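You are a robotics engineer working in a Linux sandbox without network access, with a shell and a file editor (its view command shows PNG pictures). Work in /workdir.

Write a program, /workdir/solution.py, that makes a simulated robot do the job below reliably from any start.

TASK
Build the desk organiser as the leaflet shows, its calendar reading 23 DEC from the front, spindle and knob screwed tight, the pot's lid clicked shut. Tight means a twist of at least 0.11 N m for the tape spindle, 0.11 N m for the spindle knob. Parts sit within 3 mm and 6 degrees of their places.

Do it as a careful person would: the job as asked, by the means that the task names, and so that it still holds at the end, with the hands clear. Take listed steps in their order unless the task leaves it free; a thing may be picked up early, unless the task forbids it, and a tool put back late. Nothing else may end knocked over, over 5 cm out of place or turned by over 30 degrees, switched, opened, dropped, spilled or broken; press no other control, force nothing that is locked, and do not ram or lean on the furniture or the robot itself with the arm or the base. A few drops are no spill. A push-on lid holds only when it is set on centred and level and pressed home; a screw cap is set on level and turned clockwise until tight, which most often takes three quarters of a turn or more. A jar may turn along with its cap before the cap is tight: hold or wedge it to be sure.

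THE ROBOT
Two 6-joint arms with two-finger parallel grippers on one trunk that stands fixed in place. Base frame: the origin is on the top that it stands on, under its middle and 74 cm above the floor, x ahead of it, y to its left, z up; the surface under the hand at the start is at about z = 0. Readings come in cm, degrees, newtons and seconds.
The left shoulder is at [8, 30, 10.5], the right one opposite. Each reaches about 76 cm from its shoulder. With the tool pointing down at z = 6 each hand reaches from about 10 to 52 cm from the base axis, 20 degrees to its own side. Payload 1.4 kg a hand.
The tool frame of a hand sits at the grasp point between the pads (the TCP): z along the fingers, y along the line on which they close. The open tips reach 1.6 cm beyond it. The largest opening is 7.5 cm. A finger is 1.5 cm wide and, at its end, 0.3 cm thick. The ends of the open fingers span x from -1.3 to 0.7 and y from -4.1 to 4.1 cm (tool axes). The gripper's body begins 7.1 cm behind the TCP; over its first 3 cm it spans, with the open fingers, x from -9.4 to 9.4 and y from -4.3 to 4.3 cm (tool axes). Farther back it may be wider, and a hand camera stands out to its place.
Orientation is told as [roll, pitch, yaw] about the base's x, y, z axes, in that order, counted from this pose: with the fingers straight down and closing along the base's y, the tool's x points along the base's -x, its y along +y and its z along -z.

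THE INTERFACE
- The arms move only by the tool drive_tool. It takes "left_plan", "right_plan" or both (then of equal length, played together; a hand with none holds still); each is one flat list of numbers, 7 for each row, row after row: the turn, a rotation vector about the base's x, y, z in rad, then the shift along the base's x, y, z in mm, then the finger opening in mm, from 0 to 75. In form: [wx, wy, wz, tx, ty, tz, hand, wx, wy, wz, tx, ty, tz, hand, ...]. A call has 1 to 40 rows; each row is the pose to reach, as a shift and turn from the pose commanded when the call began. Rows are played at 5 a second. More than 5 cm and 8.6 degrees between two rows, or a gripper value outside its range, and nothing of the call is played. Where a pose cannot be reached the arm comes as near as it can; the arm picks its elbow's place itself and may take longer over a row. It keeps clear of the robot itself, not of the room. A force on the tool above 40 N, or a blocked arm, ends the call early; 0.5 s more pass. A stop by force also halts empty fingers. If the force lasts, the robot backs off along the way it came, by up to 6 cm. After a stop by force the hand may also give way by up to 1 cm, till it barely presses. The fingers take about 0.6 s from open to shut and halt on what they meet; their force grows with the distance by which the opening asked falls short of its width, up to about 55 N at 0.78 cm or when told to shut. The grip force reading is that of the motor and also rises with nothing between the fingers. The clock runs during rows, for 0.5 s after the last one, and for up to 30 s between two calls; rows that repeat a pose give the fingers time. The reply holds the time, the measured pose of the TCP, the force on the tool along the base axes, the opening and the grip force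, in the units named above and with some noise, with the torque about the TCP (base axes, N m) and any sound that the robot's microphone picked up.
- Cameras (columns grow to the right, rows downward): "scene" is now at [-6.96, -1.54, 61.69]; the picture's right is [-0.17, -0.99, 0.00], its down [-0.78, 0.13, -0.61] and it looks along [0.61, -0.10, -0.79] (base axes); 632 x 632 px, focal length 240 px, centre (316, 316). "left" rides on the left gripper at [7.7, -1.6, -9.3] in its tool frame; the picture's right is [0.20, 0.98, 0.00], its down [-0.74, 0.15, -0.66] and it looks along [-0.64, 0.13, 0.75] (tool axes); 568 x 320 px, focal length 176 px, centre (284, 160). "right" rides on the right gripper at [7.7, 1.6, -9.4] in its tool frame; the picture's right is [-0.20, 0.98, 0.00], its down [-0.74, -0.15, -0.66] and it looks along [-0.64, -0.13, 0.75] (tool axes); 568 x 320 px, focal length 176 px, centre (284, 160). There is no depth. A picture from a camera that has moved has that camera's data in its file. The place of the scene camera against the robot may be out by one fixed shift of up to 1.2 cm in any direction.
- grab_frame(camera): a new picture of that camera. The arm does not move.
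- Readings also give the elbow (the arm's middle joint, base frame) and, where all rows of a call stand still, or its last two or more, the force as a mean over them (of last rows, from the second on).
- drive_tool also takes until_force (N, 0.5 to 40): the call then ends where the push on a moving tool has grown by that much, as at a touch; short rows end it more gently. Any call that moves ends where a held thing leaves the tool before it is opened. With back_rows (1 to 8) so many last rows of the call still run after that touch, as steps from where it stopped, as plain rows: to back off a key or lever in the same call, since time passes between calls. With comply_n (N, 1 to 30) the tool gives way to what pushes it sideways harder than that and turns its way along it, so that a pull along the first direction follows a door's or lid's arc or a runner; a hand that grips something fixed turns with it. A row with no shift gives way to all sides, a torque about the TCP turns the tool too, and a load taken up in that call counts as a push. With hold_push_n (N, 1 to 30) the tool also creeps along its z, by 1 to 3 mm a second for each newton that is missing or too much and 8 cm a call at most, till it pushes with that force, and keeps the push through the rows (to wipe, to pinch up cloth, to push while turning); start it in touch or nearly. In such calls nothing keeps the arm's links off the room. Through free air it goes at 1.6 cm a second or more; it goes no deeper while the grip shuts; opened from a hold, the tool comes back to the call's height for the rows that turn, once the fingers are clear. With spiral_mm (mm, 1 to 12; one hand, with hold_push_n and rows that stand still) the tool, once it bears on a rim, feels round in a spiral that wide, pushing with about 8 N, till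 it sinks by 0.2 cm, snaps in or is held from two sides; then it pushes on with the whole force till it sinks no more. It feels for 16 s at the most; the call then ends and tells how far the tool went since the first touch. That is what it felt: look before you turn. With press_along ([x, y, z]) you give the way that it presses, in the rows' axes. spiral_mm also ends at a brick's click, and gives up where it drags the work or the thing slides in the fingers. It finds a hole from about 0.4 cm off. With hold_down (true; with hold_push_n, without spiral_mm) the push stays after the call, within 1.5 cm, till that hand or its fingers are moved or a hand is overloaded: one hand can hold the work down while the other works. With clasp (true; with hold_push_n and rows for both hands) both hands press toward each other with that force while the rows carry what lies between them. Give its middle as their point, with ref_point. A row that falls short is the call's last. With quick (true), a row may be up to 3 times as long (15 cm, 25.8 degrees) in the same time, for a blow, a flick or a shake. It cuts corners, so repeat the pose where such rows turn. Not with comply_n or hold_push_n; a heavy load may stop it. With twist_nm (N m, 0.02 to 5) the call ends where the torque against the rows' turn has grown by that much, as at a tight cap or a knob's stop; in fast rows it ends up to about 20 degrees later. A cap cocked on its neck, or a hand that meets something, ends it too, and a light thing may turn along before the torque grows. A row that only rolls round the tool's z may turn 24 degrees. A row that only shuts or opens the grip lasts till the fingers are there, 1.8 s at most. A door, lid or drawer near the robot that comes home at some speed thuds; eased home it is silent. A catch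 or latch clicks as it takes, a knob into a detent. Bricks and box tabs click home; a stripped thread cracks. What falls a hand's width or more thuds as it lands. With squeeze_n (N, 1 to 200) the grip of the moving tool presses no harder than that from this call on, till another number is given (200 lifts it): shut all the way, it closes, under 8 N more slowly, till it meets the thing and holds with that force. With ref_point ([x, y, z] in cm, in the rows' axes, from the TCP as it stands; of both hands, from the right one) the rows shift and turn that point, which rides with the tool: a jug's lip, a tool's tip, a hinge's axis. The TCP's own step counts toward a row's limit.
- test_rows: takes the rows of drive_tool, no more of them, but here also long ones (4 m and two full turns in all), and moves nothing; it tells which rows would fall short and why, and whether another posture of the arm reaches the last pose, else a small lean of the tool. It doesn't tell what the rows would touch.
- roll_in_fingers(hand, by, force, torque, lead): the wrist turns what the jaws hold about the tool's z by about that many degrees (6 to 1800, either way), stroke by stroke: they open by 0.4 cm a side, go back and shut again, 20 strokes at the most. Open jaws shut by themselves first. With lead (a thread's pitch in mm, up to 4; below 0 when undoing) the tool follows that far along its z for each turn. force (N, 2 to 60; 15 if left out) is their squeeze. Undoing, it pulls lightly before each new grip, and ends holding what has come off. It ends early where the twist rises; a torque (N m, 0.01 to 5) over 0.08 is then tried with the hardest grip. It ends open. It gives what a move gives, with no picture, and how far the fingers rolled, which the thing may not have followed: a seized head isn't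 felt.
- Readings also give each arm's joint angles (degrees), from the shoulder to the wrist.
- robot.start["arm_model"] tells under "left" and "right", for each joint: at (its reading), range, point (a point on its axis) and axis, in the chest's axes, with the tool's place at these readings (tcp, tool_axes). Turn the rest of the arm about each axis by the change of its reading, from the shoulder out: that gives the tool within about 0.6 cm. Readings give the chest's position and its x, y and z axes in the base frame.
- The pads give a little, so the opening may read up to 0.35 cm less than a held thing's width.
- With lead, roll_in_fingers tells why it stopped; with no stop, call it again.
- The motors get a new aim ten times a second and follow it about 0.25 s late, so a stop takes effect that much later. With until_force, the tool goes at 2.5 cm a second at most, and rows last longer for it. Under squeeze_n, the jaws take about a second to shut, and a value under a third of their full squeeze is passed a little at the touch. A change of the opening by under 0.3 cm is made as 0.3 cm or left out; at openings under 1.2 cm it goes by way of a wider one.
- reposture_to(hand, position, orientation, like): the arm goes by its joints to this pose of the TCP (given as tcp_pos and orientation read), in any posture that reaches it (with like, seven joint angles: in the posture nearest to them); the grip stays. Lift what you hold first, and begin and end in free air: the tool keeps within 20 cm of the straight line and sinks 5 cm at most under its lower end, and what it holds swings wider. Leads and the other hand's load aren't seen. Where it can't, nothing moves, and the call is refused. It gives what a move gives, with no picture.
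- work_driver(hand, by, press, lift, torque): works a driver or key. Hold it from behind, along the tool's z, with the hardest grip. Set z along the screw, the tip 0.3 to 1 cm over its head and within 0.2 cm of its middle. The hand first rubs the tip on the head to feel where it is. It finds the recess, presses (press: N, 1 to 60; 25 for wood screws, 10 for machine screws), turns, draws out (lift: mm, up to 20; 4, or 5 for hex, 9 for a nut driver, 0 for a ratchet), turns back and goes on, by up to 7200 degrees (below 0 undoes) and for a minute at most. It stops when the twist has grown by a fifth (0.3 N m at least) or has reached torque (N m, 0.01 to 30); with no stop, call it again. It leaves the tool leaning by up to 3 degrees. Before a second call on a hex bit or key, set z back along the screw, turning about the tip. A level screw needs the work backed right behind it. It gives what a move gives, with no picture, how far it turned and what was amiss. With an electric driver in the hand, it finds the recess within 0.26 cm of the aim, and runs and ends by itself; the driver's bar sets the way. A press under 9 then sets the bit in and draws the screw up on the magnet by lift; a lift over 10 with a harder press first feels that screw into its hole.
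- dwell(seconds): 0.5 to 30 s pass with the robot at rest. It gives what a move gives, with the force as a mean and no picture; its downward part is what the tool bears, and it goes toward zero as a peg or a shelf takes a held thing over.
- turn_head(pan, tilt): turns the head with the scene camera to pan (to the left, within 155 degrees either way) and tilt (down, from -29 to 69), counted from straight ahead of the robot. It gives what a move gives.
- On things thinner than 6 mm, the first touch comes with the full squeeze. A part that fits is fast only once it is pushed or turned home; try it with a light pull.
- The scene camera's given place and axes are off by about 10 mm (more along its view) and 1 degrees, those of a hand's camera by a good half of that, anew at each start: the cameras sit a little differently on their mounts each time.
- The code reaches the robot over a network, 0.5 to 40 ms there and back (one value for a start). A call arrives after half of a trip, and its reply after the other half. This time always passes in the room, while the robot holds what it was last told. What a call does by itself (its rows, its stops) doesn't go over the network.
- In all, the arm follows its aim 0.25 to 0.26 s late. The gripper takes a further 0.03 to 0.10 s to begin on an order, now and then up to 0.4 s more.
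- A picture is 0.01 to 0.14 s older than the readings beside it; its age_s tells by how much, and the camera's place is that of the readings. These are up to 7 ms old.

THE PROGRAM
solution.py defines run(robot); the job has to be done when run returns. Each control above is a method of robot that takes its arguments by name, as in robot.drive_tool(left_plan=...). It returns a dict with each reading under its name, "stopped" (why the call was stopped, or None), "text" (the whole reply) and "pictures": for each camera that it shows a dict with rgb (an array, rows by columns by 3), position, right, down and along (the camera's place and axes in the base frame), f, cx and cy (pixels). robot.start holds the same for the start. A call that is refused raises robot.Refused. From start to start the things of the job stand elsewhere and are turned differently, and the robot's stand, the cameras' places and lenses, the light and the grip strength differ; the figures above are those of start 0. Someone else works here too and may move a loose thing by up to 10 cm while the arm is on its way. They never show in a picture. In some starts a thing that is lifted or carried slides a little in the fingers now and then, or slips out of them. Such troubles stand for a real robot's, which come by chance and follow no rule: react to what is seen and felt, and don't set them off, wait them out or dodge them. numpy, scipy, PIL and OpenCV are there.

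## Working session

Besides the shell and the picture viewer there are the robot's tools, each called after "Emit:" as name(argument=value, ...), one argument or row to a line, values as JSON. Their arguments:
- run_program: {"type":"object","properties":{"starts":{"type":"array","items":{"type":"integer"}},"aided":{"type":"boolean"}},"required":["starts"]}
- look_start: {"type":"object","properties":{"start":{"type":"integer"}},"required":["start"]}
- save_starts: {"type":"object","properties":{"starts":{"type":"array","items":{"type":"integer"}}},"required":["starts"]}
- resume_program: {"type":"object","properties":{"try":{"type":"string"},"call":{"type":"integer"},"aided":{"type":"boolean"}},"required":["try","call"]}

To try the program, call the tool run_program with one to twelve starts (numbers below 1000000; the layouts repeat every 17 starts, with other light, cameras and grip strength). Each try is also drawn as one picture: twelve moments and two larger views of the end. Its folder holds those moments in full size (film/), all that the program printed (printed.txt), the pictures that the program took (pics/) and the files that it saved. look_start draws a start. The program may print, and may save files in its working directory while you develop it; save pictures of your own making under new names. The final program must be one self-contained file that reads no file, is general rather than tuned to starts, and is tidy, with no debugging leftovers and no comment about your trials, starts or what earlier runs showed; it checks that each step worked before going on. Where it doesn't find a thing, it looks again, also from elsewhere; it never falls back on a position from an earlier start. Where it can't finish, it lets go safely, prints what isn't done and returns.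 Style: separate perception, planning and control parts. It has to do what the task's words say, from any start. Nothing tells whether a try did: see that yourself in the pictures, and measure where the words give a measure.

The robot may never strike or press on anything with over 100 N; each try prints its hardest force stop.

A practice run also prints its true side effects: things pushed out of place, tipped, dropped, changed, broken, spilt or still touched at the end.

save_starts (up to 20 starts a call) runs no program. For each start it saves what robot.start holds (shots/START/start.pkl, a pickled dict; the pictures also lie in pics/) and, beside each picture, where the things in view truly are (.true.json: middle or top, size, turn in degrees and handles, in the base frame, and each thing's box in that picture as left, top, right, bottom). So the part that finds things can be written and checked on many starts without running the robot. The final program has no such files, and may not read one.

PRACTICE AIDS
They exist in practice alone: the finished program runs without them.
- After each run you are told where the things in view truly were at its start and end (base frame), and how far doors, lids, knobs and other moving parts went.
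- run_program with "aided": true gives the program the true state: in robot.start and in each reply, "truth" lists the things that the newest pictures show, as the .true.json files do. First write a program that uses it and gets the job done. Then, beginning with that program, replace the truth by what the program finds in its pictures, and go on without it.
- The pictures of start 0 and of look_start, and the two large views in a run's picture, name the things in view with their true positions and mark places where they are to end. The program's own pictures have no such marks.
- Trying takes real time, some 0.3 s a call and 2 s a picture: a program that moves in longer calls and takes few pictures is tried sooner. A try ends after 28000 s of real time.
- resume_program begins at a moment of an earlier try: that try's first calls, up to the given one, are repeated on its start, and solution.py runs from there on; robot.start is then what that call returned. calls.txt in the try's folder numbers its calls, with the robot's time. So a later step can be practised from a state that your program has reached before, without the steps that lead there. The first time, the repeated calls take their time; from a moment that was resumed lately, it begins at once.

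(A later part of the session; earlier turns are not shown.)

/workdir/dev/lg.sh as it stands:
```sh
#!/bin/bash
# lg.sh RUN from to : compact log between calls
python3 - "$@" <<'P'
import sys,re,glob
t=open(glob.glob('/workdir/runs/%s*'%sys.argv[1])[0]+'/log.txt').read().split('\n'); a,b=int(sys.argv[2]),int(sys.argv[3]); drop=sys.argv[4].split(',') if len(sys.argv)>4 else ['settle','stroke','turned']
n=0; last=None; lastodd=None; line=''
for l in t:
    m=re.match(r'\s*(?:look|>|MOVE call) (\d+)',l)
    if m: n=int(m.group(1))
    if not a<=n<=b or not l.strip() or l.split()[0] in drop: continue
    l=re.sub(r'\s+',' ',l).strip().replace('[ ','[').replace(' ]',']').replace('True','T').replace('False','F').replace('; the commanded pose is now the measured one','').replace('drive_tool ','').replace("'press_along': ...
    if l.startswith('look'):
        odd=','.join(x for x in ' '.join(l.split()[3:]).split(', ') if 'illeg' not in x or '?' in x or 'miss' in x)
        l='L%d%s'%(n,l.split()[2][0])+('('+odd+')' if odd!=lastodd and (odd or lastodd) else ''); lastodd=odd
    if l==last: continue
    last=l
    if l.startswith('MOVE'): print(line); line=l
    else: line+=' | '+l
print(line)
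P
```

```bash
cd /workdir && dev/lg.sh 011_start2 195 300 | cut -c1-1500; echo; dev/lg.sh 011_start2 711 775 | cut -c1-1200;  echo; dev/lg.sh 011_start7 195 345 | cut -c1-1300
```

```text
 | L195r | > 197 {'twist_nm': 0.15} t 632.5 F [0.6, 0.8, -0.7] grip 2.5 14.3 STOP ['stopped in row 5 (right hand): the torque grew by the amount asked'] | L199r | L203r | L207r | > 209 {'twist_nm': 0.15} t 676.9 F [1.3, 2.0, 0.7] grip 2.5 14.2 STOP ['stopped in row 5 (right hand): the torque grew by the amount asked'] | L211r | L215r | L218r
MOVE call 218 cpu 22 spindle right [22.1 -28.1 5.6] lean0 yaw55 -> [22.1 -28.1 5.7] lean0 yaw15 seat | L220r | pick spindle seen T [0.02 0.02 0.03] [0. -0.01 -0.] | gripped 2.5 2.6 | > 225 {'twist_nm': 0.15} t 714.8 F [1.2, 0.9, 0.3] grip 2.46 24.2 STOP ['stopped in row 3 (right hand): the torque grew by the amount asked'] | L227r | L231r | > 233 {'twist_nm': 0.15} t 739.1 F [0.9, 1.0, 0.6] grip 2.5 14.5 STOP ['stopped in row 3 (right hand): the torque grew by the amount asked'] | L235r | L239r | > 241 {'twist_nm': 0.15} t 764.0 F [1.3, 0.8, 0.6] grip 2.5 13.7 STOP ['stopped in row 5 (right hand): the torque grew by the amount asked'] | L243r | L247r | L251r | > 253 {'twist_nm': 0.15} t 808.4 F [0.7, -0.1, 0.7] grip 2.5 14.4 STOP ['stopped in row 5 (right hand): the torque grew by the amount asked'] | L255r | L259r | > 261 {'twist_nm': 0.15} t 833.5 F [1.7, -0.5, 0.6] grip 2.5 13.9 STOP ['stopped in row 5 (right hand): the torque grew by the amount asked'] | L263r | L267r | > 269 {'twist_nm': 0.15} t 858.9 F [1.2, -0.2, 0.6] grip 2.5 14.5 STOP ['stopped in row 6 (right hand): the torque grew by the amount asked'] | L271r | L275r | > 277 {'twist_nm': 0.15} t 885.3 F [0.0, 1.7, 0.3] grip 2.5 15.6 STOP ['stopped in row 6 (right hand): the torque grew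 by the amount asked'] | L279r | L283r | > 285 {'twist_nm': 0.15} t 913.6 F [1.2, 0.5, 0.9] grip 2.5 14.8 STOP ['stopped in row 14 (right hand): the torque grew by the amount asked'] | L287r | L291r | L295r | > 297 {'twist_nm': 0.15}

 | L711r | SETBACK there is no way to take the teal divider to its place | GAVE UP teal divider | SETBACK there is no way to take the orange divider to its place | GAVE UP orange divider | SETBACK there is no way to take the yellow divider to its place | GAVE UP yellow divider | SETBACK there is no way to take the white divider to its place | GAVE UP white divider
MOVE call 711 cpu 64 teal cube left [47.1 35.2 2.3] lean1 yaw-61 -> [28. 7. 2.6] lean0 yaw45 spot | L714l | pick teal cube seen T [-0.2 -0.04 0.11] [-0.03 -0.38 -0.74] | gripped 3.55 3.6 | L721l | held T T [-20.76 0.48 0.8] 126.13 | L725l
MOVE call 725 cpu 65 teal cube left [28.2 7. 2.5] lean8 yaw-135 -> [24.3 -13.1 4.] lean8 yaw-9 seat | L727l | pick teal cube seen T [0.03 -0.01 -0.07] [0.06 -0.13 0.04] | gripped 3.55 3.6 | L735l | held T T [-0.22 0.3 3.] 0.48 | L737l | held T T [0.08 0.04 0.31] 1.33 | aim [0.12 0. 1.21] [0.23 -0.19 0.1] | probe 0.5 [-0.01 0.02 0.08] | L742l | held T T [0.02 -0.03 0.05] 0.29 | L744l | released T [0.05 -0.02 0.01] 0.32
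MOVE call 744 cpu 66 orange cube left [28. 19.7 4.] lean22 yaw-4 -> [23.8 -16.8 3.9] lean23 yaw-99 seat | L746l | pick orange cube seen T [-0.01 0.01 0.] [0.02 0.02 -0.01] | gripped 3.55 3.6 | L751l | held T T [-0.05 0.11 3.55] 1.35 | L753l | held T T [-0.24 -0.13 0.4] 0.26 | aim [-0.04 -0.02 0.47] [0.35 0.43 -0.] | probe 0.5 [0.02 -0.03 0.4] | L758l | held T T [-0.09 0.02 0.4] 0.57 | > 759 {'hold_push_n': 8, 'spiral_mm': 3} t 2323.9 F [-2.9, 6.2, 9.8] grip 3.55 24.3 ['the left tool went since the first touch: [-0.09, -0.2, -0.45]'] | felt [0.23 0.02 -0.25] | L760l | held T T [0.15 -0.02 -0.05] 4.18 | L762l | released T [0.11 -0.02 -0.08] 3.34
MOVE call 762 cpu 69 month bar left [20.9 20.4 4.5] lean7 yaw-94 -> [20.5 -14.3 3.7] lean8 yaw-99 seat | L764l(month bar:missing) | pick month bar seen F [-7.35 -6.21 -2.18] [0.47 0.41 -130.76] | SETBACK something has moved | view month bar [17. 36. 2.5] left | L766l | view month bar [23. 39. 2.5] left | L768l(teal divider:missing,month bar?:illegible) | view teal divider [29. -3. 2.5] left | L770l | view teal divider [26. 6. 2.5] left | L772l(month bar?:illegible) | view month bar [57.67 -59.98 0.8] right | L775r(month bar:missing:illegible)

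 | L198r | > 200 {'twist_nm': 0.15} t 546.0 F [-0.9, -0.1, 0.2] grip 3.27 15.5 STOP ['stopped in row 19 (right hand): the torque grew by the amount asked'] | L202r | > 204 {'twist_nm': 0.19} t 551.8 F [1.2, 1.5, 0.3] grip 3.3 17.0 STOP ['stopped in row 3 (right hand): the torque grew by the amount asked'] | L206r | released T [-0.03 -0.02 0.1] 0.26
MOVE call 206 cpu 29 teal divider left [21.6 33.3 8.8] lean15 yaw91 -> [30.7 -4.7 9.1] lean15 yaw-94 seat | L209l | pick teal divider seen T [-0.01 -0.02 0.02] [-0.02 -0. -0.04] | gripped 0.54 0.6 | L218l | held T T [-0.04 0.23 2.95] 0.33 | L220l | held T T [-0.01 0.13 1.46] 0.25 | aim [-0.01 -0.06 1.69] [-0.17 -0.09 0.29] | probe 1.2 [0.02 0.07 1.17] | L223l | held T T [0.09 0.14 1.19] 0.69 | > 224 {'hold_push_n': 8, 'spiral_mm': 3} t 605.9 F [-1.0, -3.0, 14.0] grip 0.54 26.0 ['the left tool went since the first touch: [0.15, -0.05, -0.18]'] | felt [0.42 0.45 0.79] | L225l | held T T [1.19 0.77 0.77] 4.25 | down [0.98 0.74 0.59] | L228l | released T [1.06 1.01 0.78] 4.7
MOVE call 228 cpu 31 teal divider left [31.9 -5.7 9.9] lean26 yaw-94 -> [30.7 -4.7 9.1] lean23 yaw-95 seat | L230l(teal divider:missing) | pick teal divider seen F [-0. 0. 0.] [-0.01 0.01 -0.01] | SETBACK something has moved | view teal divider [29. 3. 2.5] left | L232l | view teal divider [47. -3. 2.5] left | L234l | view teal divider [47. -3. 2.5] left | L236l | L238s(teal divider?) | view teal divider [37.2 -5.68 -0.02] right | L240r | view teal divider [36.66 -5.55 0.92] right | L242r | view teal divider [36.67 -5.55 0.92] right | L244r | L246s | view teal divider [37.2 -5.68 0.01] left | L248l | view teal divider [37.2 -5.68 0.01] left | L250l | view teal divider [36.81 -5.81 0.86] right | L253r | L255s | view teal divider [37.16 -5.68 0.01] right | L257r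 | view teal divider [36.44 -5.5 1.19] right | L259r | view teal divider [36.44 -5.5 1.19] right | L261r() | SETBACK there is no way to take the teal divider to its place | GAVE UP teal divider | SETBACK there is no way to take the orange divider to its place | GAVE UP orange divider | SETBACK there is no way to take the yellow divider to its place | GAVE UP yellow divider
MOVE call 261 cpu 39 white divider left [27.3 33.5 4.3] lean7 yaw-89 -> [21.3 -4. 4.7] lean8 yaw-95 seat | L264l | pick white divider seen T [-0.03 0.02 -0.] [0.6 -0.13 -0.04] | gripped 0.54 0.6 | L269l | held T T [0.03 0. 3.22] 1.18 | L271l | held T T [-0.01 0.05 1.61] 0.33 | aim [-0.01 0.05 1.61] [0.18 0.06 -0.27] | probe 1.2 [0.09 -0.17 0.54] | L273l | held T T [0.08 0.01 0.5] 0.16 | down [0.07 -0.11 -0.11] | L276l | released T [0.09 0.01 -0.14] 0.55
MOVE call 276 cpu 40 teal cube left [40.7 26.6 2.5] lean15 yaw58 -> [23.7 -11.7 3.9] lean15 yaw-95 seat | L278l | pick teal cube seen T [5.51 -1.08 0.02] [-0.54 0.03 -0.7] | SETBACK something has moved
MOVE call 278 cpu 41 teal cube left [44.5 30.7 2.5] lean15 yaw57 -> [23.7 -11.7 3.9] lean15 yaw-95 seat | L280l | pick teal cube seen T [0.02 0.02 -0.01] [0.14 -0.42 0.66] | gripped 3.54 3.6 | L285l | held T T [-0.01 -0. 2.68] 0.7 | L287l | held T T [-0.02 0.04 0.98] 0.52 | aim [-0.02 0.04 0.98] [0.22 0.45 0.14] | probe 0.5 [0.03 -0.07 0.16] | L289l | held T T [0.03 0.06 0.17] 0.39 | down [0.04 -0.08 0.15] | L292l | released T [-0.04 -0.02 0.04] 1.18
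MOVE call 292 cpu 42 orange cube left [23.8 20.4 4.] lean24 yaw3 -> [23.4 -15.6 3.9] lean23 yaw-95 seat | L294l | pick orange cube seen T [0.14 0.02 -0.01] [0.94 0.13 -2.5] | gripped 3.54 3.6 | L302l | held T T [0.25 0.14 2.66] 0.57 | L304l | held T T [-0.17 0.06 0.44] 0.57 | aim [-0.05 0.13 1.07] [-0.17 -0.02 -0.06] | probe 0.5 [0. 0.03 0.39] | L309l | held T T [-0.08 0.33 0.43] 0.89 | > 310 {'hold_push_n': 8, 'spiral_mm': 3} t 799.4 F [0.2, -2.6, 9.5] grip 3.54 21.7 ['the left tool went since the first touch: [0.03, -0.13, -0.37]'] | felt [0.05 0.34 -0.12] | L311l | held T T [0.16 0.41 0.09] 12.69 | > 312 {} t 800.5 F [-0.1, -0.5, 0.8] grip 4.05 0.2 STOP ['stops so far: 1, the hardest at 40 N', 'stopped in row 1 (left hand): the force on the tool passed its limit at 40 N (the readings are from after the stop)'] | L313l | released F [0.16 0.41 0.09] 12.7 | view orange cube [23.73 -16.13 3.26] left | > 314 {} t 804.8 F [-1.0, 3.6, -2.1] grip 7.5 0.1 ['stops so far: 1, the hardest at 40 N'] | L315l(orange cube?) | view orange cube [23.6 -16.23 3.28] left | > 316 {} t 807.8 F [0.1, -2.1, 0.3] grip 7.5 0.1 ['stops so far: 1, the hardest at 40 N'] | L317l()
MOVE call 317 cpu 46 orange cube left [23.5 -15.6 4.6] lean25 yaw-94 -> [23.4 -15.4 4.6] lean23 yaw-95 seat | > 318 {} t 811.8 F [3.7, -8.2, 2.1] grip 5.1 0.0 ['stops so far: 1, the hardest at 40 N'] | L319l | pick orange cube seen T [-0.09 0.03 0.07] [0.1 0.26 0.2] | > 320 {} t 813.2 F [-1.3, 3.6, -1.8] grip 5.1 0.0 ['stops so far: 1, the hardest at 40 N'] | > 321 {} t 814.9 F [-0.6, 0.7, 1.6] grip 5.1 0.1 ['stops so far: 1, the hardest at 40 N'] | > 322 {} t 815.9 F [0.8, -1.6, 0.9] grip 5.1 0.1 ['stops so far: 1, the hardest at 40 N'] | > 323 {'squeeze_n': 25} t 817.4 F [0.2, -1.2, 0.8] grip 3.54 23.1 ['stops so far: 1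, the hardest at 40 N'] | gripped 3.54 3.6 | > 324 {} t 819.1 F [-1.6, -0.5, -0.5] grip 3.54 22.3 ['stops so far: 1, the hardest at 40 N'] | > 325 {} t 821.5 F [-2.6, 2.6, -1.4] grip 3.54 23.1 ['stops so far: 1, the hardest at 40 N'] | L326l | held T T [0.13 0.28 2.82] 0.77 | > 327 {} t 823.3 F [1.2, -3.0, 0.0] grip 3.54 22.4 ['stops so far: 1, the hardest at 40 N'] | L328l | held T T [-0.11 0.12 0.72] 0.42 | > 329 {} t 824.5 F [1.7, -3.6, 0.1] grip 3.54 23.0 ['stops so far: 1, the hardest at 40 N'] | > 330 {} t 825.4 F [0.4, -1.5, -0.6] grip 3.54 22.5 ['stops so far: 1, the hardest at 40 N'] | aim [-0.04 -0.02 0.83] [-0.08 0.08 -0.24] | > 331 {} t 827.3 F [1.6, 
MOVE call 337 cpu 49 month bar left [16.7 20.5 4.6] lean7 yaw-89 -> [19.9 -13.4 3.7] lean8 yaw-95 seat | > 338 {} t 859.1 F [0.6, 0.3, 8.9] grip 3.57 20.7 ['stops so far: 1, the hardest at 40 N'] | L339l(month bar:missing) | pick month bar seen F [37.86 -0.66 -2.08] [-0.28 -0.74 178.87] | SETBACK something has moved | view month bar [17. -18. 2.5] left | > 340 {} t 865.3 F [0.2, 1.1, -0.5] grip 7.47 0.1 ['stops so far: 1, the hardest at 40 N'] | L341l | view month bar [44. -63. 2.5] right | > 342 {} t 871.9 F [2.6, 0.6, 0.8] grip 7.47 0.0 ['stops so far: 1, the hardest at 40 N'] | > 343 {} t 875.8 F [-1.7, 1.3, -1.7] grip 7.5 0.0 ['stops so far: 1, the hardest at 40 N'] | L344r | view month bar [38. -54. 2.5] right | > 345 {} t 879.0 F [1.8, -1.5, 1.8] grip 7.5 0.1 ['stops so far: 1, the hardest at 40 N']
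```

```bash
cd /workdir && wc -l src/*.py exp/trace.py && cat mk.sh b.sh && cat src/00_head.py src/10_geometry.py src/20_shapes.py src/24_gripper.py
```

```text
    11 src/00_head.py
   159 src/10_geometry.py
   109 src/20_shapes.py
    42 src/24_gripper.py
   170 src/25_kit.py
   250 src/30_vision.py
   167 src/35_belief.py
   412 src/40_world.py
   159 src/50_routes.py
   180 src/55_moves.py
   121 src/60_arm.py
   285 src/70_job.py
    80 exp/trace.py
  2145 total
#!/bin/bash
# usage: mk.sh ['python lines appended']  -> development build of solution.py
cd /workdir; ./b.sh src/*.py exp/trace.py; printf '%s\n' "$1" >> solution.py; python3 -m py_compile solution.py
#!/bin/bash
# usage: b.sh files... -> solution.py
cd /workdir; : > solution.py; first=1
for f in "$@"; do [ $first = 1 ] || printf '\n\n' >> solution.py; first=0; cat $f >> solution.py; done
python3 -m py_compile solution.py
import collections
import functools
import itertools
import math

import cv2
import numpy as np
from scipy import ndimage
from scipy.sparse.csgraph import dijkstra
from scipy.spatial import ConvexHull
from scipy.spatial.transform import Rotation
# ---------------------------------------------------------------------------
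# Geometry (cm and radians; poses are 4 x 4 matrices)
# ---------------------------------------------------------------------------

DEG = math.pi / 180
X, Y, Z = np.eye(3)
TOOL_DOWN = np.diag([-1.0, 1.0, -1.0])


def unit(v):
    v = np.asarray(v, float)
    return v / np.maximum(np.linalg.norm(v, axis=-1, keepdims=True), 1e-12)


def norm(v):
    return float(np.linalg.norm(v))


def rot(vector):
    return cv2.Rodrigues(np.asarray(vector, float))[0]


def rotvec(matrix):
    return Rotation.from_matrix(matrix[:3, :3]).as_rotvec()


def rot_about(axis, angle):
    i, j = (axis + 1) % 3, (axis + 2) % 3
    r = np.zeros(np.shape(angle) + (3, 3))
    r[..., axis, axis] = 1
    r[..., i, i] = r[..., j, j] = np.cos(angle)
    r[..., j, i] = np.sin(angle)
    r[..., i, j] = -r[..., j, i]
    return r


rot_x, rot_y, rot_z = (functools.partial(rot_about, axis) for axis in range(3))


def rot_between(a, b):
    """The shortest turn that takes direction a to direction b."""
    axis = np.cross(unit(a), unit(b))
    return rot(unit(axis) * math.atan2(norm(axis), unit(a) @ unit(b)))


def pose(position=(0, 0, 0), rotation=np.eye(3)):
    t = np.zeros(np.broadcast_shapes(np.shape(position)[:-1], rotation.shape[:-2]) + (4, 4))
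    t[..., :3, :3], t[..., :3, 3], t[..., 3, 3] = rotation, position, 1
    return t


def inverse(t):
    return pose(-t[:3, :3].T @ t[:3, 3], t[:3, :3].T)


def apply(t, points):
    return np.asarray(points, float) @ t[:3, :3].T + t[:3, 3]


def apply_each(poses, points):
    return points @ poses[:, :3, :3].swapaxes(1, 2) + poses[:, None, :3, 3]


def shifted(t, shift):
    return pose(t[..., :3, 3] + shift, t[..., :3, :3])


def turned(t, rotation, about):
    """Pose t turned about a point."""
    return pose(about + rotation @ (t[:3, 3] - about), rotation @ t[:3, :3])


def nudged(t, step):
    """Pose t moved by a shift and a turn, both in its own axes."""
    return t @ pose(step[:3], rot(step[3:]))


def difference(a, b):
    """The step that nudges pose a into pose b."""
    d = inverse(a) @ b
    return np.r_[d[:3, 3], rotvec(d)]


def adjoint(t):
    """Carries a nudge of pose t over to the axes that t is given in."""
    r = t[:3, :3]
    return np.block([[r, np.cross(np.eye(3), t[:3, 3]) @ r], [0 * r, r]])


def between(a, b, share):
    return nudged(a, share * difference(a, b))


def yaw_of(t):
    return math.atan2(t[1, 0], t[0, 0])


def wrap(angle, period=2 * math.pi):
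    return (angle + period / 2) % period - period / 2


def angle_between(a, b):
    return math.acos(float(np.clip(unit(a) @ unit(b), -1, 1)))


def hand_pose(position, yaw=0.0, lean=0.0):
    """A tool pose; lean swings the fingers from straight down toward the heading."""
    return pose(position, rot_z(yaw) @ rot_y(-lean) @ TOOL_DOWN)


class Chain:
    """Kinematics of one arm: turret, shoulder, elbow, wrist pitch, wrist yaw and roll."""

    SHOULDER = np.array([2.0, 0.0, 10.49])
    UPPER, FORE, WRIST = 26.4, 25.22, 7.4
    TOOL = np.array([4.4, 0.0, 16.634])
    BEND = 13.77 * DEG
    LOW = np.array([-120, -60, 32, -87, -70, -117]) * DEG
    HIGH = np.array([120, 100, 160, 87.5, 70, 117]) * DEG

    def __init__(self, foot):
        self.foot = np.array([foot[0], foot[1], 0.0])

    def frames(self, joints):
        """Points on the six joint axes, the axes, and the tool pose."""
        q = np.moveaxis(joints, -1, 0)
        turret = rot_z(q[0])
        shoulder = self.foot + turret @ self.SHOULDER
        elbow = shoulder + turret @ rot_y(q[1]) @ Z * self.UPPER
        wrist = elbow + turret @ rot_y(q[1] + q[2] - self.BEND) @ Z * self.FORE
        pitched = turret @ rot_y(q[1] + q[2] + q[3])
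        centre = wrist + pitched @ Z * self.WRIST
        rotation = pitched @ rot_x(q[4]) @ rot_z(q[5])
        side = turret @ Y
        points = np.stack([self.foot + 0 * side, shoulder, elbow, wrist, centre, centre], -2)
        axes = np.stack([turret @ Z, side, side, side, pitched @ X, rotation @ Z], -2)
        return points, axes, pose(centre + rotation @ self.TOOL, rotation)

    def forward(self, joints):
        return self.frames(joints)[2]

    def solve(self, tool):
        """Joint angles for a tool pose; beyond its length the arm is stretched."""
        x, y, z = np.moveaxis(tool[..., :3, 3] - tool[..., :3, :3] @ self.TOOL - self.foot, -1, 0)
        turret = np.arctan2(y, x)
        r = rot_z(-turret) @ tool[..., :3, :3]
        pitch = np.arctan2(r[..., 0, 2], r[..., 2, 2]) % (2 * math.pi)
        out = np.hypot(x, y) - self.SHOULDER[0] - self.WRIST * np.sin(pitch)
        up = z - self.SHOULDER[2] - self.WRIST * np.cos(pitch)
        cosine = (out ** 2 + up ** 2 - self.UPPER ** 2 - self.FORE ** 2) / (2 * self.UPPER * self.FORE)
        bend = np.arccos(np.clip(cosine, -1, 1))
        shoulder = np.arctan2(out, up) - np.arctan2(self.FORE * np.sin(bend), self.UPPER + self.FORE * np.cos(bend))
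        elbow = bend + self.BEND
        return np.stack([turret, shoulder, elbow, pitch - shoulder - elbow,
                         -np.arcsin(np.clip(r[..., 1, 2], -1, 1)), np.arctan2(r[..., 1, 0], r[..., 1, 1])], -1)

    def margin(self, joints):
        """How far the nearest joint is from its end; below zero when out of reach."""
        return np.minimum(joints - self.LOW, self.HIGH - joints).min(-1)
# ---------------------------------------------------------------------------
# Shapes: convex solids, and the edges by which a camera can locate them
# ---------------------------------------------------------------------------

UNSEEN, OUTLINE, SHADE = 0, 1, 2


def edge_rows(start, end, face_a, face_b, alone, both, step=0.25, trim=0.1):
    """Samples along one edge: point, tangent, the normals of its two faces, and how
    it looks when one of the faces is in view (alone) or both are."""
    start, end = np.asarray(start, float), np.asarray(end, float)
    length = norm(end - start)
    trim = trim if length > 1 else 0
    count = max(1, round((length - 2 * trim) / step))
    along = trim + (length - 2 * trim) * (np.arange(count) + 0.5) / count
    tangent = (end - start) / length
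    rest = np.r_[tangent, face_a, face_b, alone, both, (length - 2 * trim) / count]
    return np.c_[start + along[:, None] * tangent, np.tile(rest, (count, 1))]


def rim_edges(polygon, z, alone, both, up=1, step=0.25):
    """The rim of a hole in a level face; the polygon runs anticlockwise."""
    corners = np.c_[polygon, np.full(len(polygon), z)]
    return np.vstack([edge_rows(a, b, up * Z, unit(np.cross(Z, b - a)), alone, both, step)
                      for a, b in zip(corners, np.roll(corners, -1, axis=0))])


def circle(radius, centre=(0, 0), sides=32):
    angles = 2 * math.pi * np.arange(sides) / sides
    return np.c_[np.cos(angles), np.sin(angles)] * radius + centre


def rectangle(length, width, centre=(0, 0)):
    return np.array([[-1, -1], [1, -1], [1, 1], [-1, 1]]) * [length / 2, width / 2] + centre


class Solid:
    """The convex hull of some corners."""

    def __init__(self, corners):
        self.hull = ConvexHull(np.asarray(corners, float))
        self.corners = self.hull.points[self.hull.vertices]
        _, first = np.unique(self.hull.equations.round(4) + 0.0, axis=0, return_index=True)
        self.planes = self.hull.equations[first]
        self.centre = (self.corners.min(0) + self.corners.max(0)) / 2
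        self.radius = np.linalg.norm(self.corners - self.centre, axis=1).max()

    def edges(self, step=0.25):
        hull, rows = self.hull, []
        for face, neighbours in enumerate(hull.neighbors):
            for corner, other in enumerate(neighbours):
                a, b = hull.equations[face, :3], hull.equations[other, :3]
                if other > face and a @ b < 0.9999:
                    ends = hull.points[np.delete(hull.simplices[face], corner)]
                    rows.append(edge_rows(*ends, a, b, OUTLINE, SHADE if a @ b < 0.75 else UNSEEN, step))
        return np.vstack(rows)

    def surface(self, step):
        """Points spread over the faces."""
        rows = [self.corners]
        for plane in self.planes:
            face = self.corners[abs(self.corners @ plane[:3] + plane[3]) < 1e-3]
            count = math.ceil(np.linalg.norm(face - face[0], axis=1).max() / step * 2)
            u, v = (np.array(np.triu_indices(count + 1)) / count)[..., None]
            points = np.vstack([face[0] + u * (a - face[0]) + (1 - v) * (b - face[0])
                                for a, b in itertools.combinations(face[1:], 2)])
            rows.append(points[np.unique((points / step).round(), axis=0, return_index=True)[1]])
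        points = np.vstack(rows)
        return points[np.unique((points / min(step / 2.5, 0.25 + step / 8)).round(), axis=0, return_index=True)[1]]

    def distance(self, points):
        """Below zero inside; outside it is never more than the true distance."""
        return (points @ self.planes[:, :3].T + self.planes[:, 3]).max(-1)

    def hides(self, eye, points, margin):
        """Which sight lines from the eye to the points pass through the grown solid."""
        outside = self.planes[:, :3] @ eye + self.planes[:, 3] - margin
        rate = (points - eye) @ self.planes[:, :3].T
        crossing = -outside / np.where(abs(rate) < 1e-9, 1e-9, rate)
        enter = np.where(rate < 0, crossing, 0).max(1)
        return enter < np.where(rate >= 0, crossing, 1).min(1)


def prism(polygon, low, high):
    return Solid([(x, y, z) for x, y in polygon for z in (low, high)])


def turned_solid(*profile):
    """A round solid from pairs of radius and height."""
    return Solid([(x, y, z) for radius, z in profile for x, y in circle(radius)])


def box(low, high):
    return Solid(list(itertools.product(*zip(low, high))))


class Shape:
    """A rigid thing of one colour: its solids and its edges."""

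    def __init__(self, colour, solids, marks=(), plain=(), step=0.25, edges=None):
        self.colour = colour
        self.solids = list(solids) + list(plain)
        self.edges = np.vstack([s.edges(step) for s in solids] + list(marks)) if edges is None else edges
        self.corners = np.vstack([s.corners for s in self.solids] or [self.edges[:, :3]])
        self.size = np.ptp(self.corners, axis=0)
        self.radius = np.linalg.norm(self.corners, axis=1).max()

    def distance(self, points):
        return np.min([s.distance(points) for s in self.solids], axis=0)
# ---------------------------------------------------------------------------
# The gripper, in the tool's axes
# ---------------------------------------------------------------------------

WIDEST = 7.5
# Sections of a finger: z, the x of its belly, and its thickness. Its back lies at x = 0.7.
FINGER = np.array([(1.6, -0.55, 0.28), (0.8, -1.24, 0.42), (-0.5, -2.22, 0.65), (-1.2, -2.7, 0.8),
                   (-2.0, -3.24, 1.13), (-3.4, -4.5, 1.71), (-4.8, -5.9, 2.29), (-5.8, -7.3, 2.45),
                   (-6.3, -9.2, 2.45), (-7.1, -9.2, 2.45)])


def finger_solid(first, last, side):
    return Solid([(x, side * y, z) for z, belly, thickness in FINGER[first:last + 1]
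                  for x in (belly, 0.7) for y in (0, thickness)])


FINGER_SOLIDS = [(side, finger_solid(*span, side)) for side in (1, -1) for span in ((0, 3), (3, 7), (7, 9))]
RAIL = box((-9.4, -4.3, -9.3), (0.7, 4.3, -7.1))
MOTOR = prism(circle(3.0, (-4.4, 0), 12), -19.0, -9.3)
CAMERA_ARM = Solid([(x, side * y, z) for side in (1, -1) for x, y, z in
                    ((0.7, 2.5, -9.3), (0.7, 2.5, -13.5), (7.0, 3.2, -8.6), (9.6, 3.2, -8.2), (10.2, 3.2, -12.5))])


def finger_shape(opening):
    """The fingers' edges as the hand's own camera sees them."""
    rows = []
    for side in (1, -1):
        def at(x, y, z):
            return x, side * (y + opening / 2), z
        for a, b in ((at(0.7, 0.3, 1.45), at(0.7, 0.74, -1.0)), (at(0.7, 0.88, -1.4), at(0.7, 2.29, -4.8))):
            rows.append(edge_rows(a, b, X, side * Y, OUTLINE, UNSEEN, trim=0))
        belly = [at(-0.64, 0, 1.45), at(-1.24, 0, 0.8), at(-2.22, 0, -0.5), at(-3.24, 0, -2.0)]
        for a, b in zip(belly, belly[1:]):
            rows.append(edge_rows(a, b, -side * Y, unit((-1, 0, 0.7)), OUTLINE, UNSEEN, trim=0))
        rows.append(edge_rows(at(0.7, 0, 1.6), at(0.7, 0.16, 1.6), X, Z, OUTLINE, UNSEEN))
    return Shape("black", [], edges=np.vstack(rows))


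def gripper_solids(opening):
    """The gripper's solids, each with its pose in the tool's axes."""
    fingers = [(solid, pose(side * opening / 2 * Y)) for side, solid in FINGER_SOLIDS]
    return fingers + [(RAIL, np.eye(4)), (MOTOR, np.eye(4))]
```

```bash
cd /workdir && cat src/25_kit.py
```

```text
# ---------------------------------------------------------------------------
# The kit. The base's x runs to the right and its y to the back; a part's origin is its middle.
# ---------------------------------------------------------------------------

BASE_TOP, WELL_FLOOR, SLOT_FLOOR = 1.8, 1.2, 0.6
STUD, STUD_LENGTH, PITCH, SPINDLE_LENGTH = (12.6, -3.6), 0.9, 0.1, 5.0
SLOTS = [(-10.5, y) for y in (4.8, 1.6, -1.6, -4.8)]
CUP_WELLS = [(x, 3.8) for x in (-1.5, 4.7, 10.9)]
CUBE_WELLS = [(-2.8, -1.8), (1.2, -1.8)]
BAR_WELL, POT_WELL, POT_HEIGHT = (-0.8, -5.4), (6.6, -3.6), 3.2
RACK_SLOTS = [(x, 6.5) for x in (-8.4, -2.8, 2.8, 8.4)]
RACK_SLOT_FLOOR = 0.4

UPRIGHT, LYING, OVERTURNED = np.eye(3), rot_x(90 * DEG), rot_x(180 * DEG)
QUARTER_TURNS = sorted(Rotation.create_group("O").as_matrix().round(), key=lambda turn: -np.trace(turn))
# The outward, rightward and upward directions of a block's faces.
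FACES = {"front": (-Y, X, Z), "right": (X, Y, Z), "back": (Y, -X, Z), "left": (-X, -Y, Z),
         "top": (Z, X, Y), "bottom": (-Z, X, -Y)}
PRINT_GRAIN = 0.1
ROUND = 36


def lettering(text, width, height, ink=1):
    """A print, as brightness over a square of 8 cm."""
    sheet = np.zeros((200, 500), np.uint8)
    cv2.putText(sheet, text, (30, 150), cv2.FONT_HERSHEY_SIMPLEX, 5, 255, 22)
    x, y, columns, rows = cv2.boundingRect(sheet)
    if text == "1":
        columns = 2 * columns - 20
        sheet[y + rows - 18:y + rows, x:x + columns] = 255
    half = round(width / PRINT_GRAIN / 2), round(height / PRINT_GRAIN / 2)
    letters = cv2.resize(sheet[y:y + rows, x:x + columns], (2 * half[0], 2 * half[1]), interpolation=cv2.INTER_AREA)
    return ink * ndimage.gaussian_filter(np.pad(letters / 255, [(40 - half[1],), (40 - half[0],)]), 1.0)


def mouth(radius):
    """How a vessel's open end looks: a bright rim round a shaded inside."""
    return ndimage.gaussian_filter(1.0 * (np.hypot(*(np.mgrid[:80, :80] - 39.5)) * PRINT_GRAIN > radius), 1.0)


# The pads close along an axis, round one of some points, which lies one of some depths beyond the TCP.
# lean limits the angle between the fingers and the part's own downward direction.
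Grip = collections.namedtuple("Grip", "closing width points depths lean")


class Kind:
    """One piece of the kit: its shape, how it can lie and be held, and where it belongs on the base.

    rests are the attitudes in which it is put down, falls those in which it may also end up, turns
    those that leave its outline as it is, and prints what tells the turns apart. spins is the
    number of equal ways round its own z. It goes into its seat on the carrier by the length entry,
    and is fastened by "screw", by "click" or not at all. key is the solid and colour to seek."""

    def __init__(self, name, shape, seat=None, grips=(), rests=(UPRIGHT,), falls=(), turns=(UPRIGHT,), prints=None,
                 spins=1, carrier="base", entry=None, fastening=None, key=None, period=180):
        self.name, self.shape, self.grips, self.carrier, self.fastening = name, shape, grips, carrier, fastening
        self.rests, self.falls, self.turns, self.prints, self.period = rests, falls, turns, prints or {}, period
        self.round = spins == ROUND
        self.board = "tray" if self.round else "rack"
        self.spins = pose(rotation=rot_z(np.arange(spins) * 2 * math.pi / spins))
        self.key_corners, self.key_colour = key or (shape.corners, shape.colour)
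        self.seat = None if seat is None else pose((*seat[0], seat[1] - shape.corners[:, 2].min()))
        self.entry = entry or (seat and BASE_TOP - seat[1])


def base_kind():
    marks = [rim_edges(rectangle(9.12, 0.72, at), BASE_TOP, SHADE, SHADE) for at in SLOTS]
    wells = [circle(2.46, at, 48) for at in CUP_WELLS] + [rectangle(3.72, 3.72, at) for at in CUBE_WELLS]
    wells += [rectangle(7.72, 1.72, BAR_WELL), circle(2.26, POT_WELL, 48)]
    marks += [rim_edges(well, BASE_TOP, UNSEEN, SHADE) for well in wells]
    stud = prism(circle(0.3, STUD, 8), BASE_TOP, BASE_TOP + STUD_LENGTH)
    return Kind("base", Shape("wood", [prism(rectangle(32, 14), 0, BASE_TOP)], marks, [stud]), period=360)


def board_kind(name, height, extras=()):
    return Kind(name, Shape("wood", [prism(rectangle(23, 25), 0, height)], plain=extras, step=0.4))


def leaflet_kind():
    def card(low, high, margin):
        return [(s * math.sin(30 * DEG) + back, side * (21 - margin), s * math.cos(30 * DEG))
                for s in (low, high) for side in (1, -1) for back in (0, 0.1)]
    strut = Solid(card(0.2, 20, 1) + [(19, 20, 0), (19, -20, 0)])
    return Kind("leaflet", Shape("white", [Solid(card(0, 30, 0))], plain=[strut], step=0.5),
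                key=(np.array(card(0.8, 29, 1.2)), "print"))


def vessel_kind(name, colour, radius, height, at):
    shape = Shape(colour, [prism(circle(radius), -height / 2, height / 2)],
                  [rim_edges(circle(radius - 0.25), height / 2, SHADE, SHADE)])
    heights = (height / 2 - 2.2, height / 2 - 1.0, 1.5 - height / 2) if height > 4 else (0.2,)
    grip = Grip(Y, 2 * radius, [z * Z for z in heights], (0.6, 1.0), 180)
    return Kind(name, shape, (at, WELL_FLOOR), [grip], (UPRIGHT, LYING), turns=(UPRIGHT, OVERTURNED),
                prints={"top": mouth(radius - 0.25)}, spins=ROUND)


def roll_kind(colour, level):
    cores = [rim_edges(circle(1.5), up * 0.75, OUTLINE, OUTLINE, up) for up in (1, -1)]
    shape = Shape(colour, [prism(circle(2.3), -0.75, 0.75)], cores)
    grip = Grip(Y, 4.6, [0 * Z], (1.1, 1.35), 180)
    return Kind(f"{colour} roll", shape, (STUD, BASE_TOP + 1.5 * level), [grip], falls=(LYING,),
                spins=ROUND, entry=SPINDLE_LENGTH - 1.5 * level)


def divider_kind(colour, height, at):
    arc = np.linspace(0, math.pi / 2, 7)
    half = [(4.5, -height / 2)] + [(2.5 + 2 * math.cos(a), height / 2 - 2 + 2 * math.sin(a)) for a in arc]
    shape = Shape(colour, [Solid([(side * x, y, z) for x, z in half for side in (1, -1) for y in (0.3, -0.3)])])
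    grip = Grip(Y, 0.6, [(height / 2 - 1.2) * Z], (0.2, 0.7), 40)
    return Kind(f"{colour} divider", shape, (at, SLOT_FLOOR), [grip], (), (LYING,), spins=2, period=360)


def block_kind(name, colour, size, seat, prints, depths, period):
    half = np.array(size) / 2
    turns = [turn for turn in QUARTER_TURNS if np.allclose(abs(turn @ half), half)]
    grips = [Grip(side * axis, width, [0 * Z], depths, 180)
             for axis, width in zip((X, Y, Z), size) for side in (1, -1) if width < WIDEST - 1]
    return Kind(name, Shape(colour, [box(-half, half)]), seat, grips, turns=turns, prints=prints, period=period)


def cube_kind(colour, digits, at):
    prints = {face: lettering(digit, 1.75, 2.55) for face, digit in zip(FACES, digits)}
    return block_kind(f"{colour} cube", colour, (3.6, 3.6, 3.6), (at, WELL_FLOOR + 0.1), prints, (0.8, 1.5), 90)


def bar_kind():
    months = {"front": "DEC", "top": "NOV", "back": "OCT"}
    prints = {face: lettering(month, 3.3, 1.15, -1) for face, month in months.items()}
    return block_kind("month bar", "white", (7.6, 1.6, 1.6), (BAR_WELL, WELL_FLOOR), prints, (1.2, 1.65), 180)


def spindle_kind():
    top = SPINDLE_LENGTH / 2
    stud = prism(circle(0.3, sides=8), top, top + STUD_LENGTH)
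    shape = Shape("wood", [turned_solid((1.3, -top), (1.3, top - 0.2), (1.1, top))], plain=[stud])
    return Kind("spindle", shape, (STUD, BASE_TOP), [Grip(Y, 2.6, [1.0 * Z], (0.3, 1.0), 180)], falls=(LYING,),
                spins=ROUND, entry=STUD_LENGTH, fastening="screw", key=(stud.corners, "metal"), period=360)


def knob_kind():
    shape = Shape("brown", [turned_solid((1.68, -0.75), (1.68, 0.55), (1.4, 0.75))])
    return Kind("knob", shape, (STUD, BASE_TOP + SPINDLE_LENGTH), [Grip(Y, 3.3, [0 * Z], (1.1, 1.35), 30)],
                spins=ROUND, entry=STUD_LENGTH, fastening="screw")


def lid_kind():
    disc = turned_solid((2.2, -0.75), (2.2, -0.33), (2.0, -0.25))
    handle = turned_solid((0.62, -0.25), (0.8, 1.05), (0.55, 1.25))
    shape = Shape("brown", [disc, handle], plain=[prism(circle(1.9, sides=16), -1.25, -0.75)])
    return Kind("lid", shape, (POT_WELL, WELL_FLOOR + POT_HEIGHT - 0.5), [Grip(Y, 1.6, [0.5 * Z], (1.1, 1.35), 30)],
                spins=ROUND, carrier="pot", entry=0.5, fastening="click")


FIXTURES = [base_kind(), board_kind("tray", 0.8),
            board_kind("rack", 1.6, [box((-9.8, -9.2, 1.6), (-6.2, -3.8, 2.3))]), leaflet_kind()]
# The parts, in the order of the leaflet's steps.
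PARTS = [
    spindle_kind(),
    roll_kind("pink", 0), roll_kind("green", 1), roll_kind("blue", 2),
    knob_kind(),
    divider_kind("teal", 9.5, SLOTS[0]), divider_kind("orange", 8.0, SLOTS[1]),
    divider_kind("yellow", 6.5, SLOTS[2]), divider_kind("white", 5.0, SLOTS[3]),
    cube_kind("teal", "286701", CUBE_WELLS[0]), cube_kind("orange", "352401", CUBE_WELLS[1]),
    bar_kind(),
    vessel_kind("pot", "white", 2.2, POT_HEIGHT, POT_WELL),
    lid_kind(),
    vessel_kind("teal cup", "teal", 2.4, 9.0, CUP_WELLS[0]),
    vessel_kind("orange cup", "orange", 2.4, 7.5, CUP_WELLS[1]),
    vessel_kind("yellow cup", "yellow", 2.4, 6.0, CUP_WELLS[2]),
]
```

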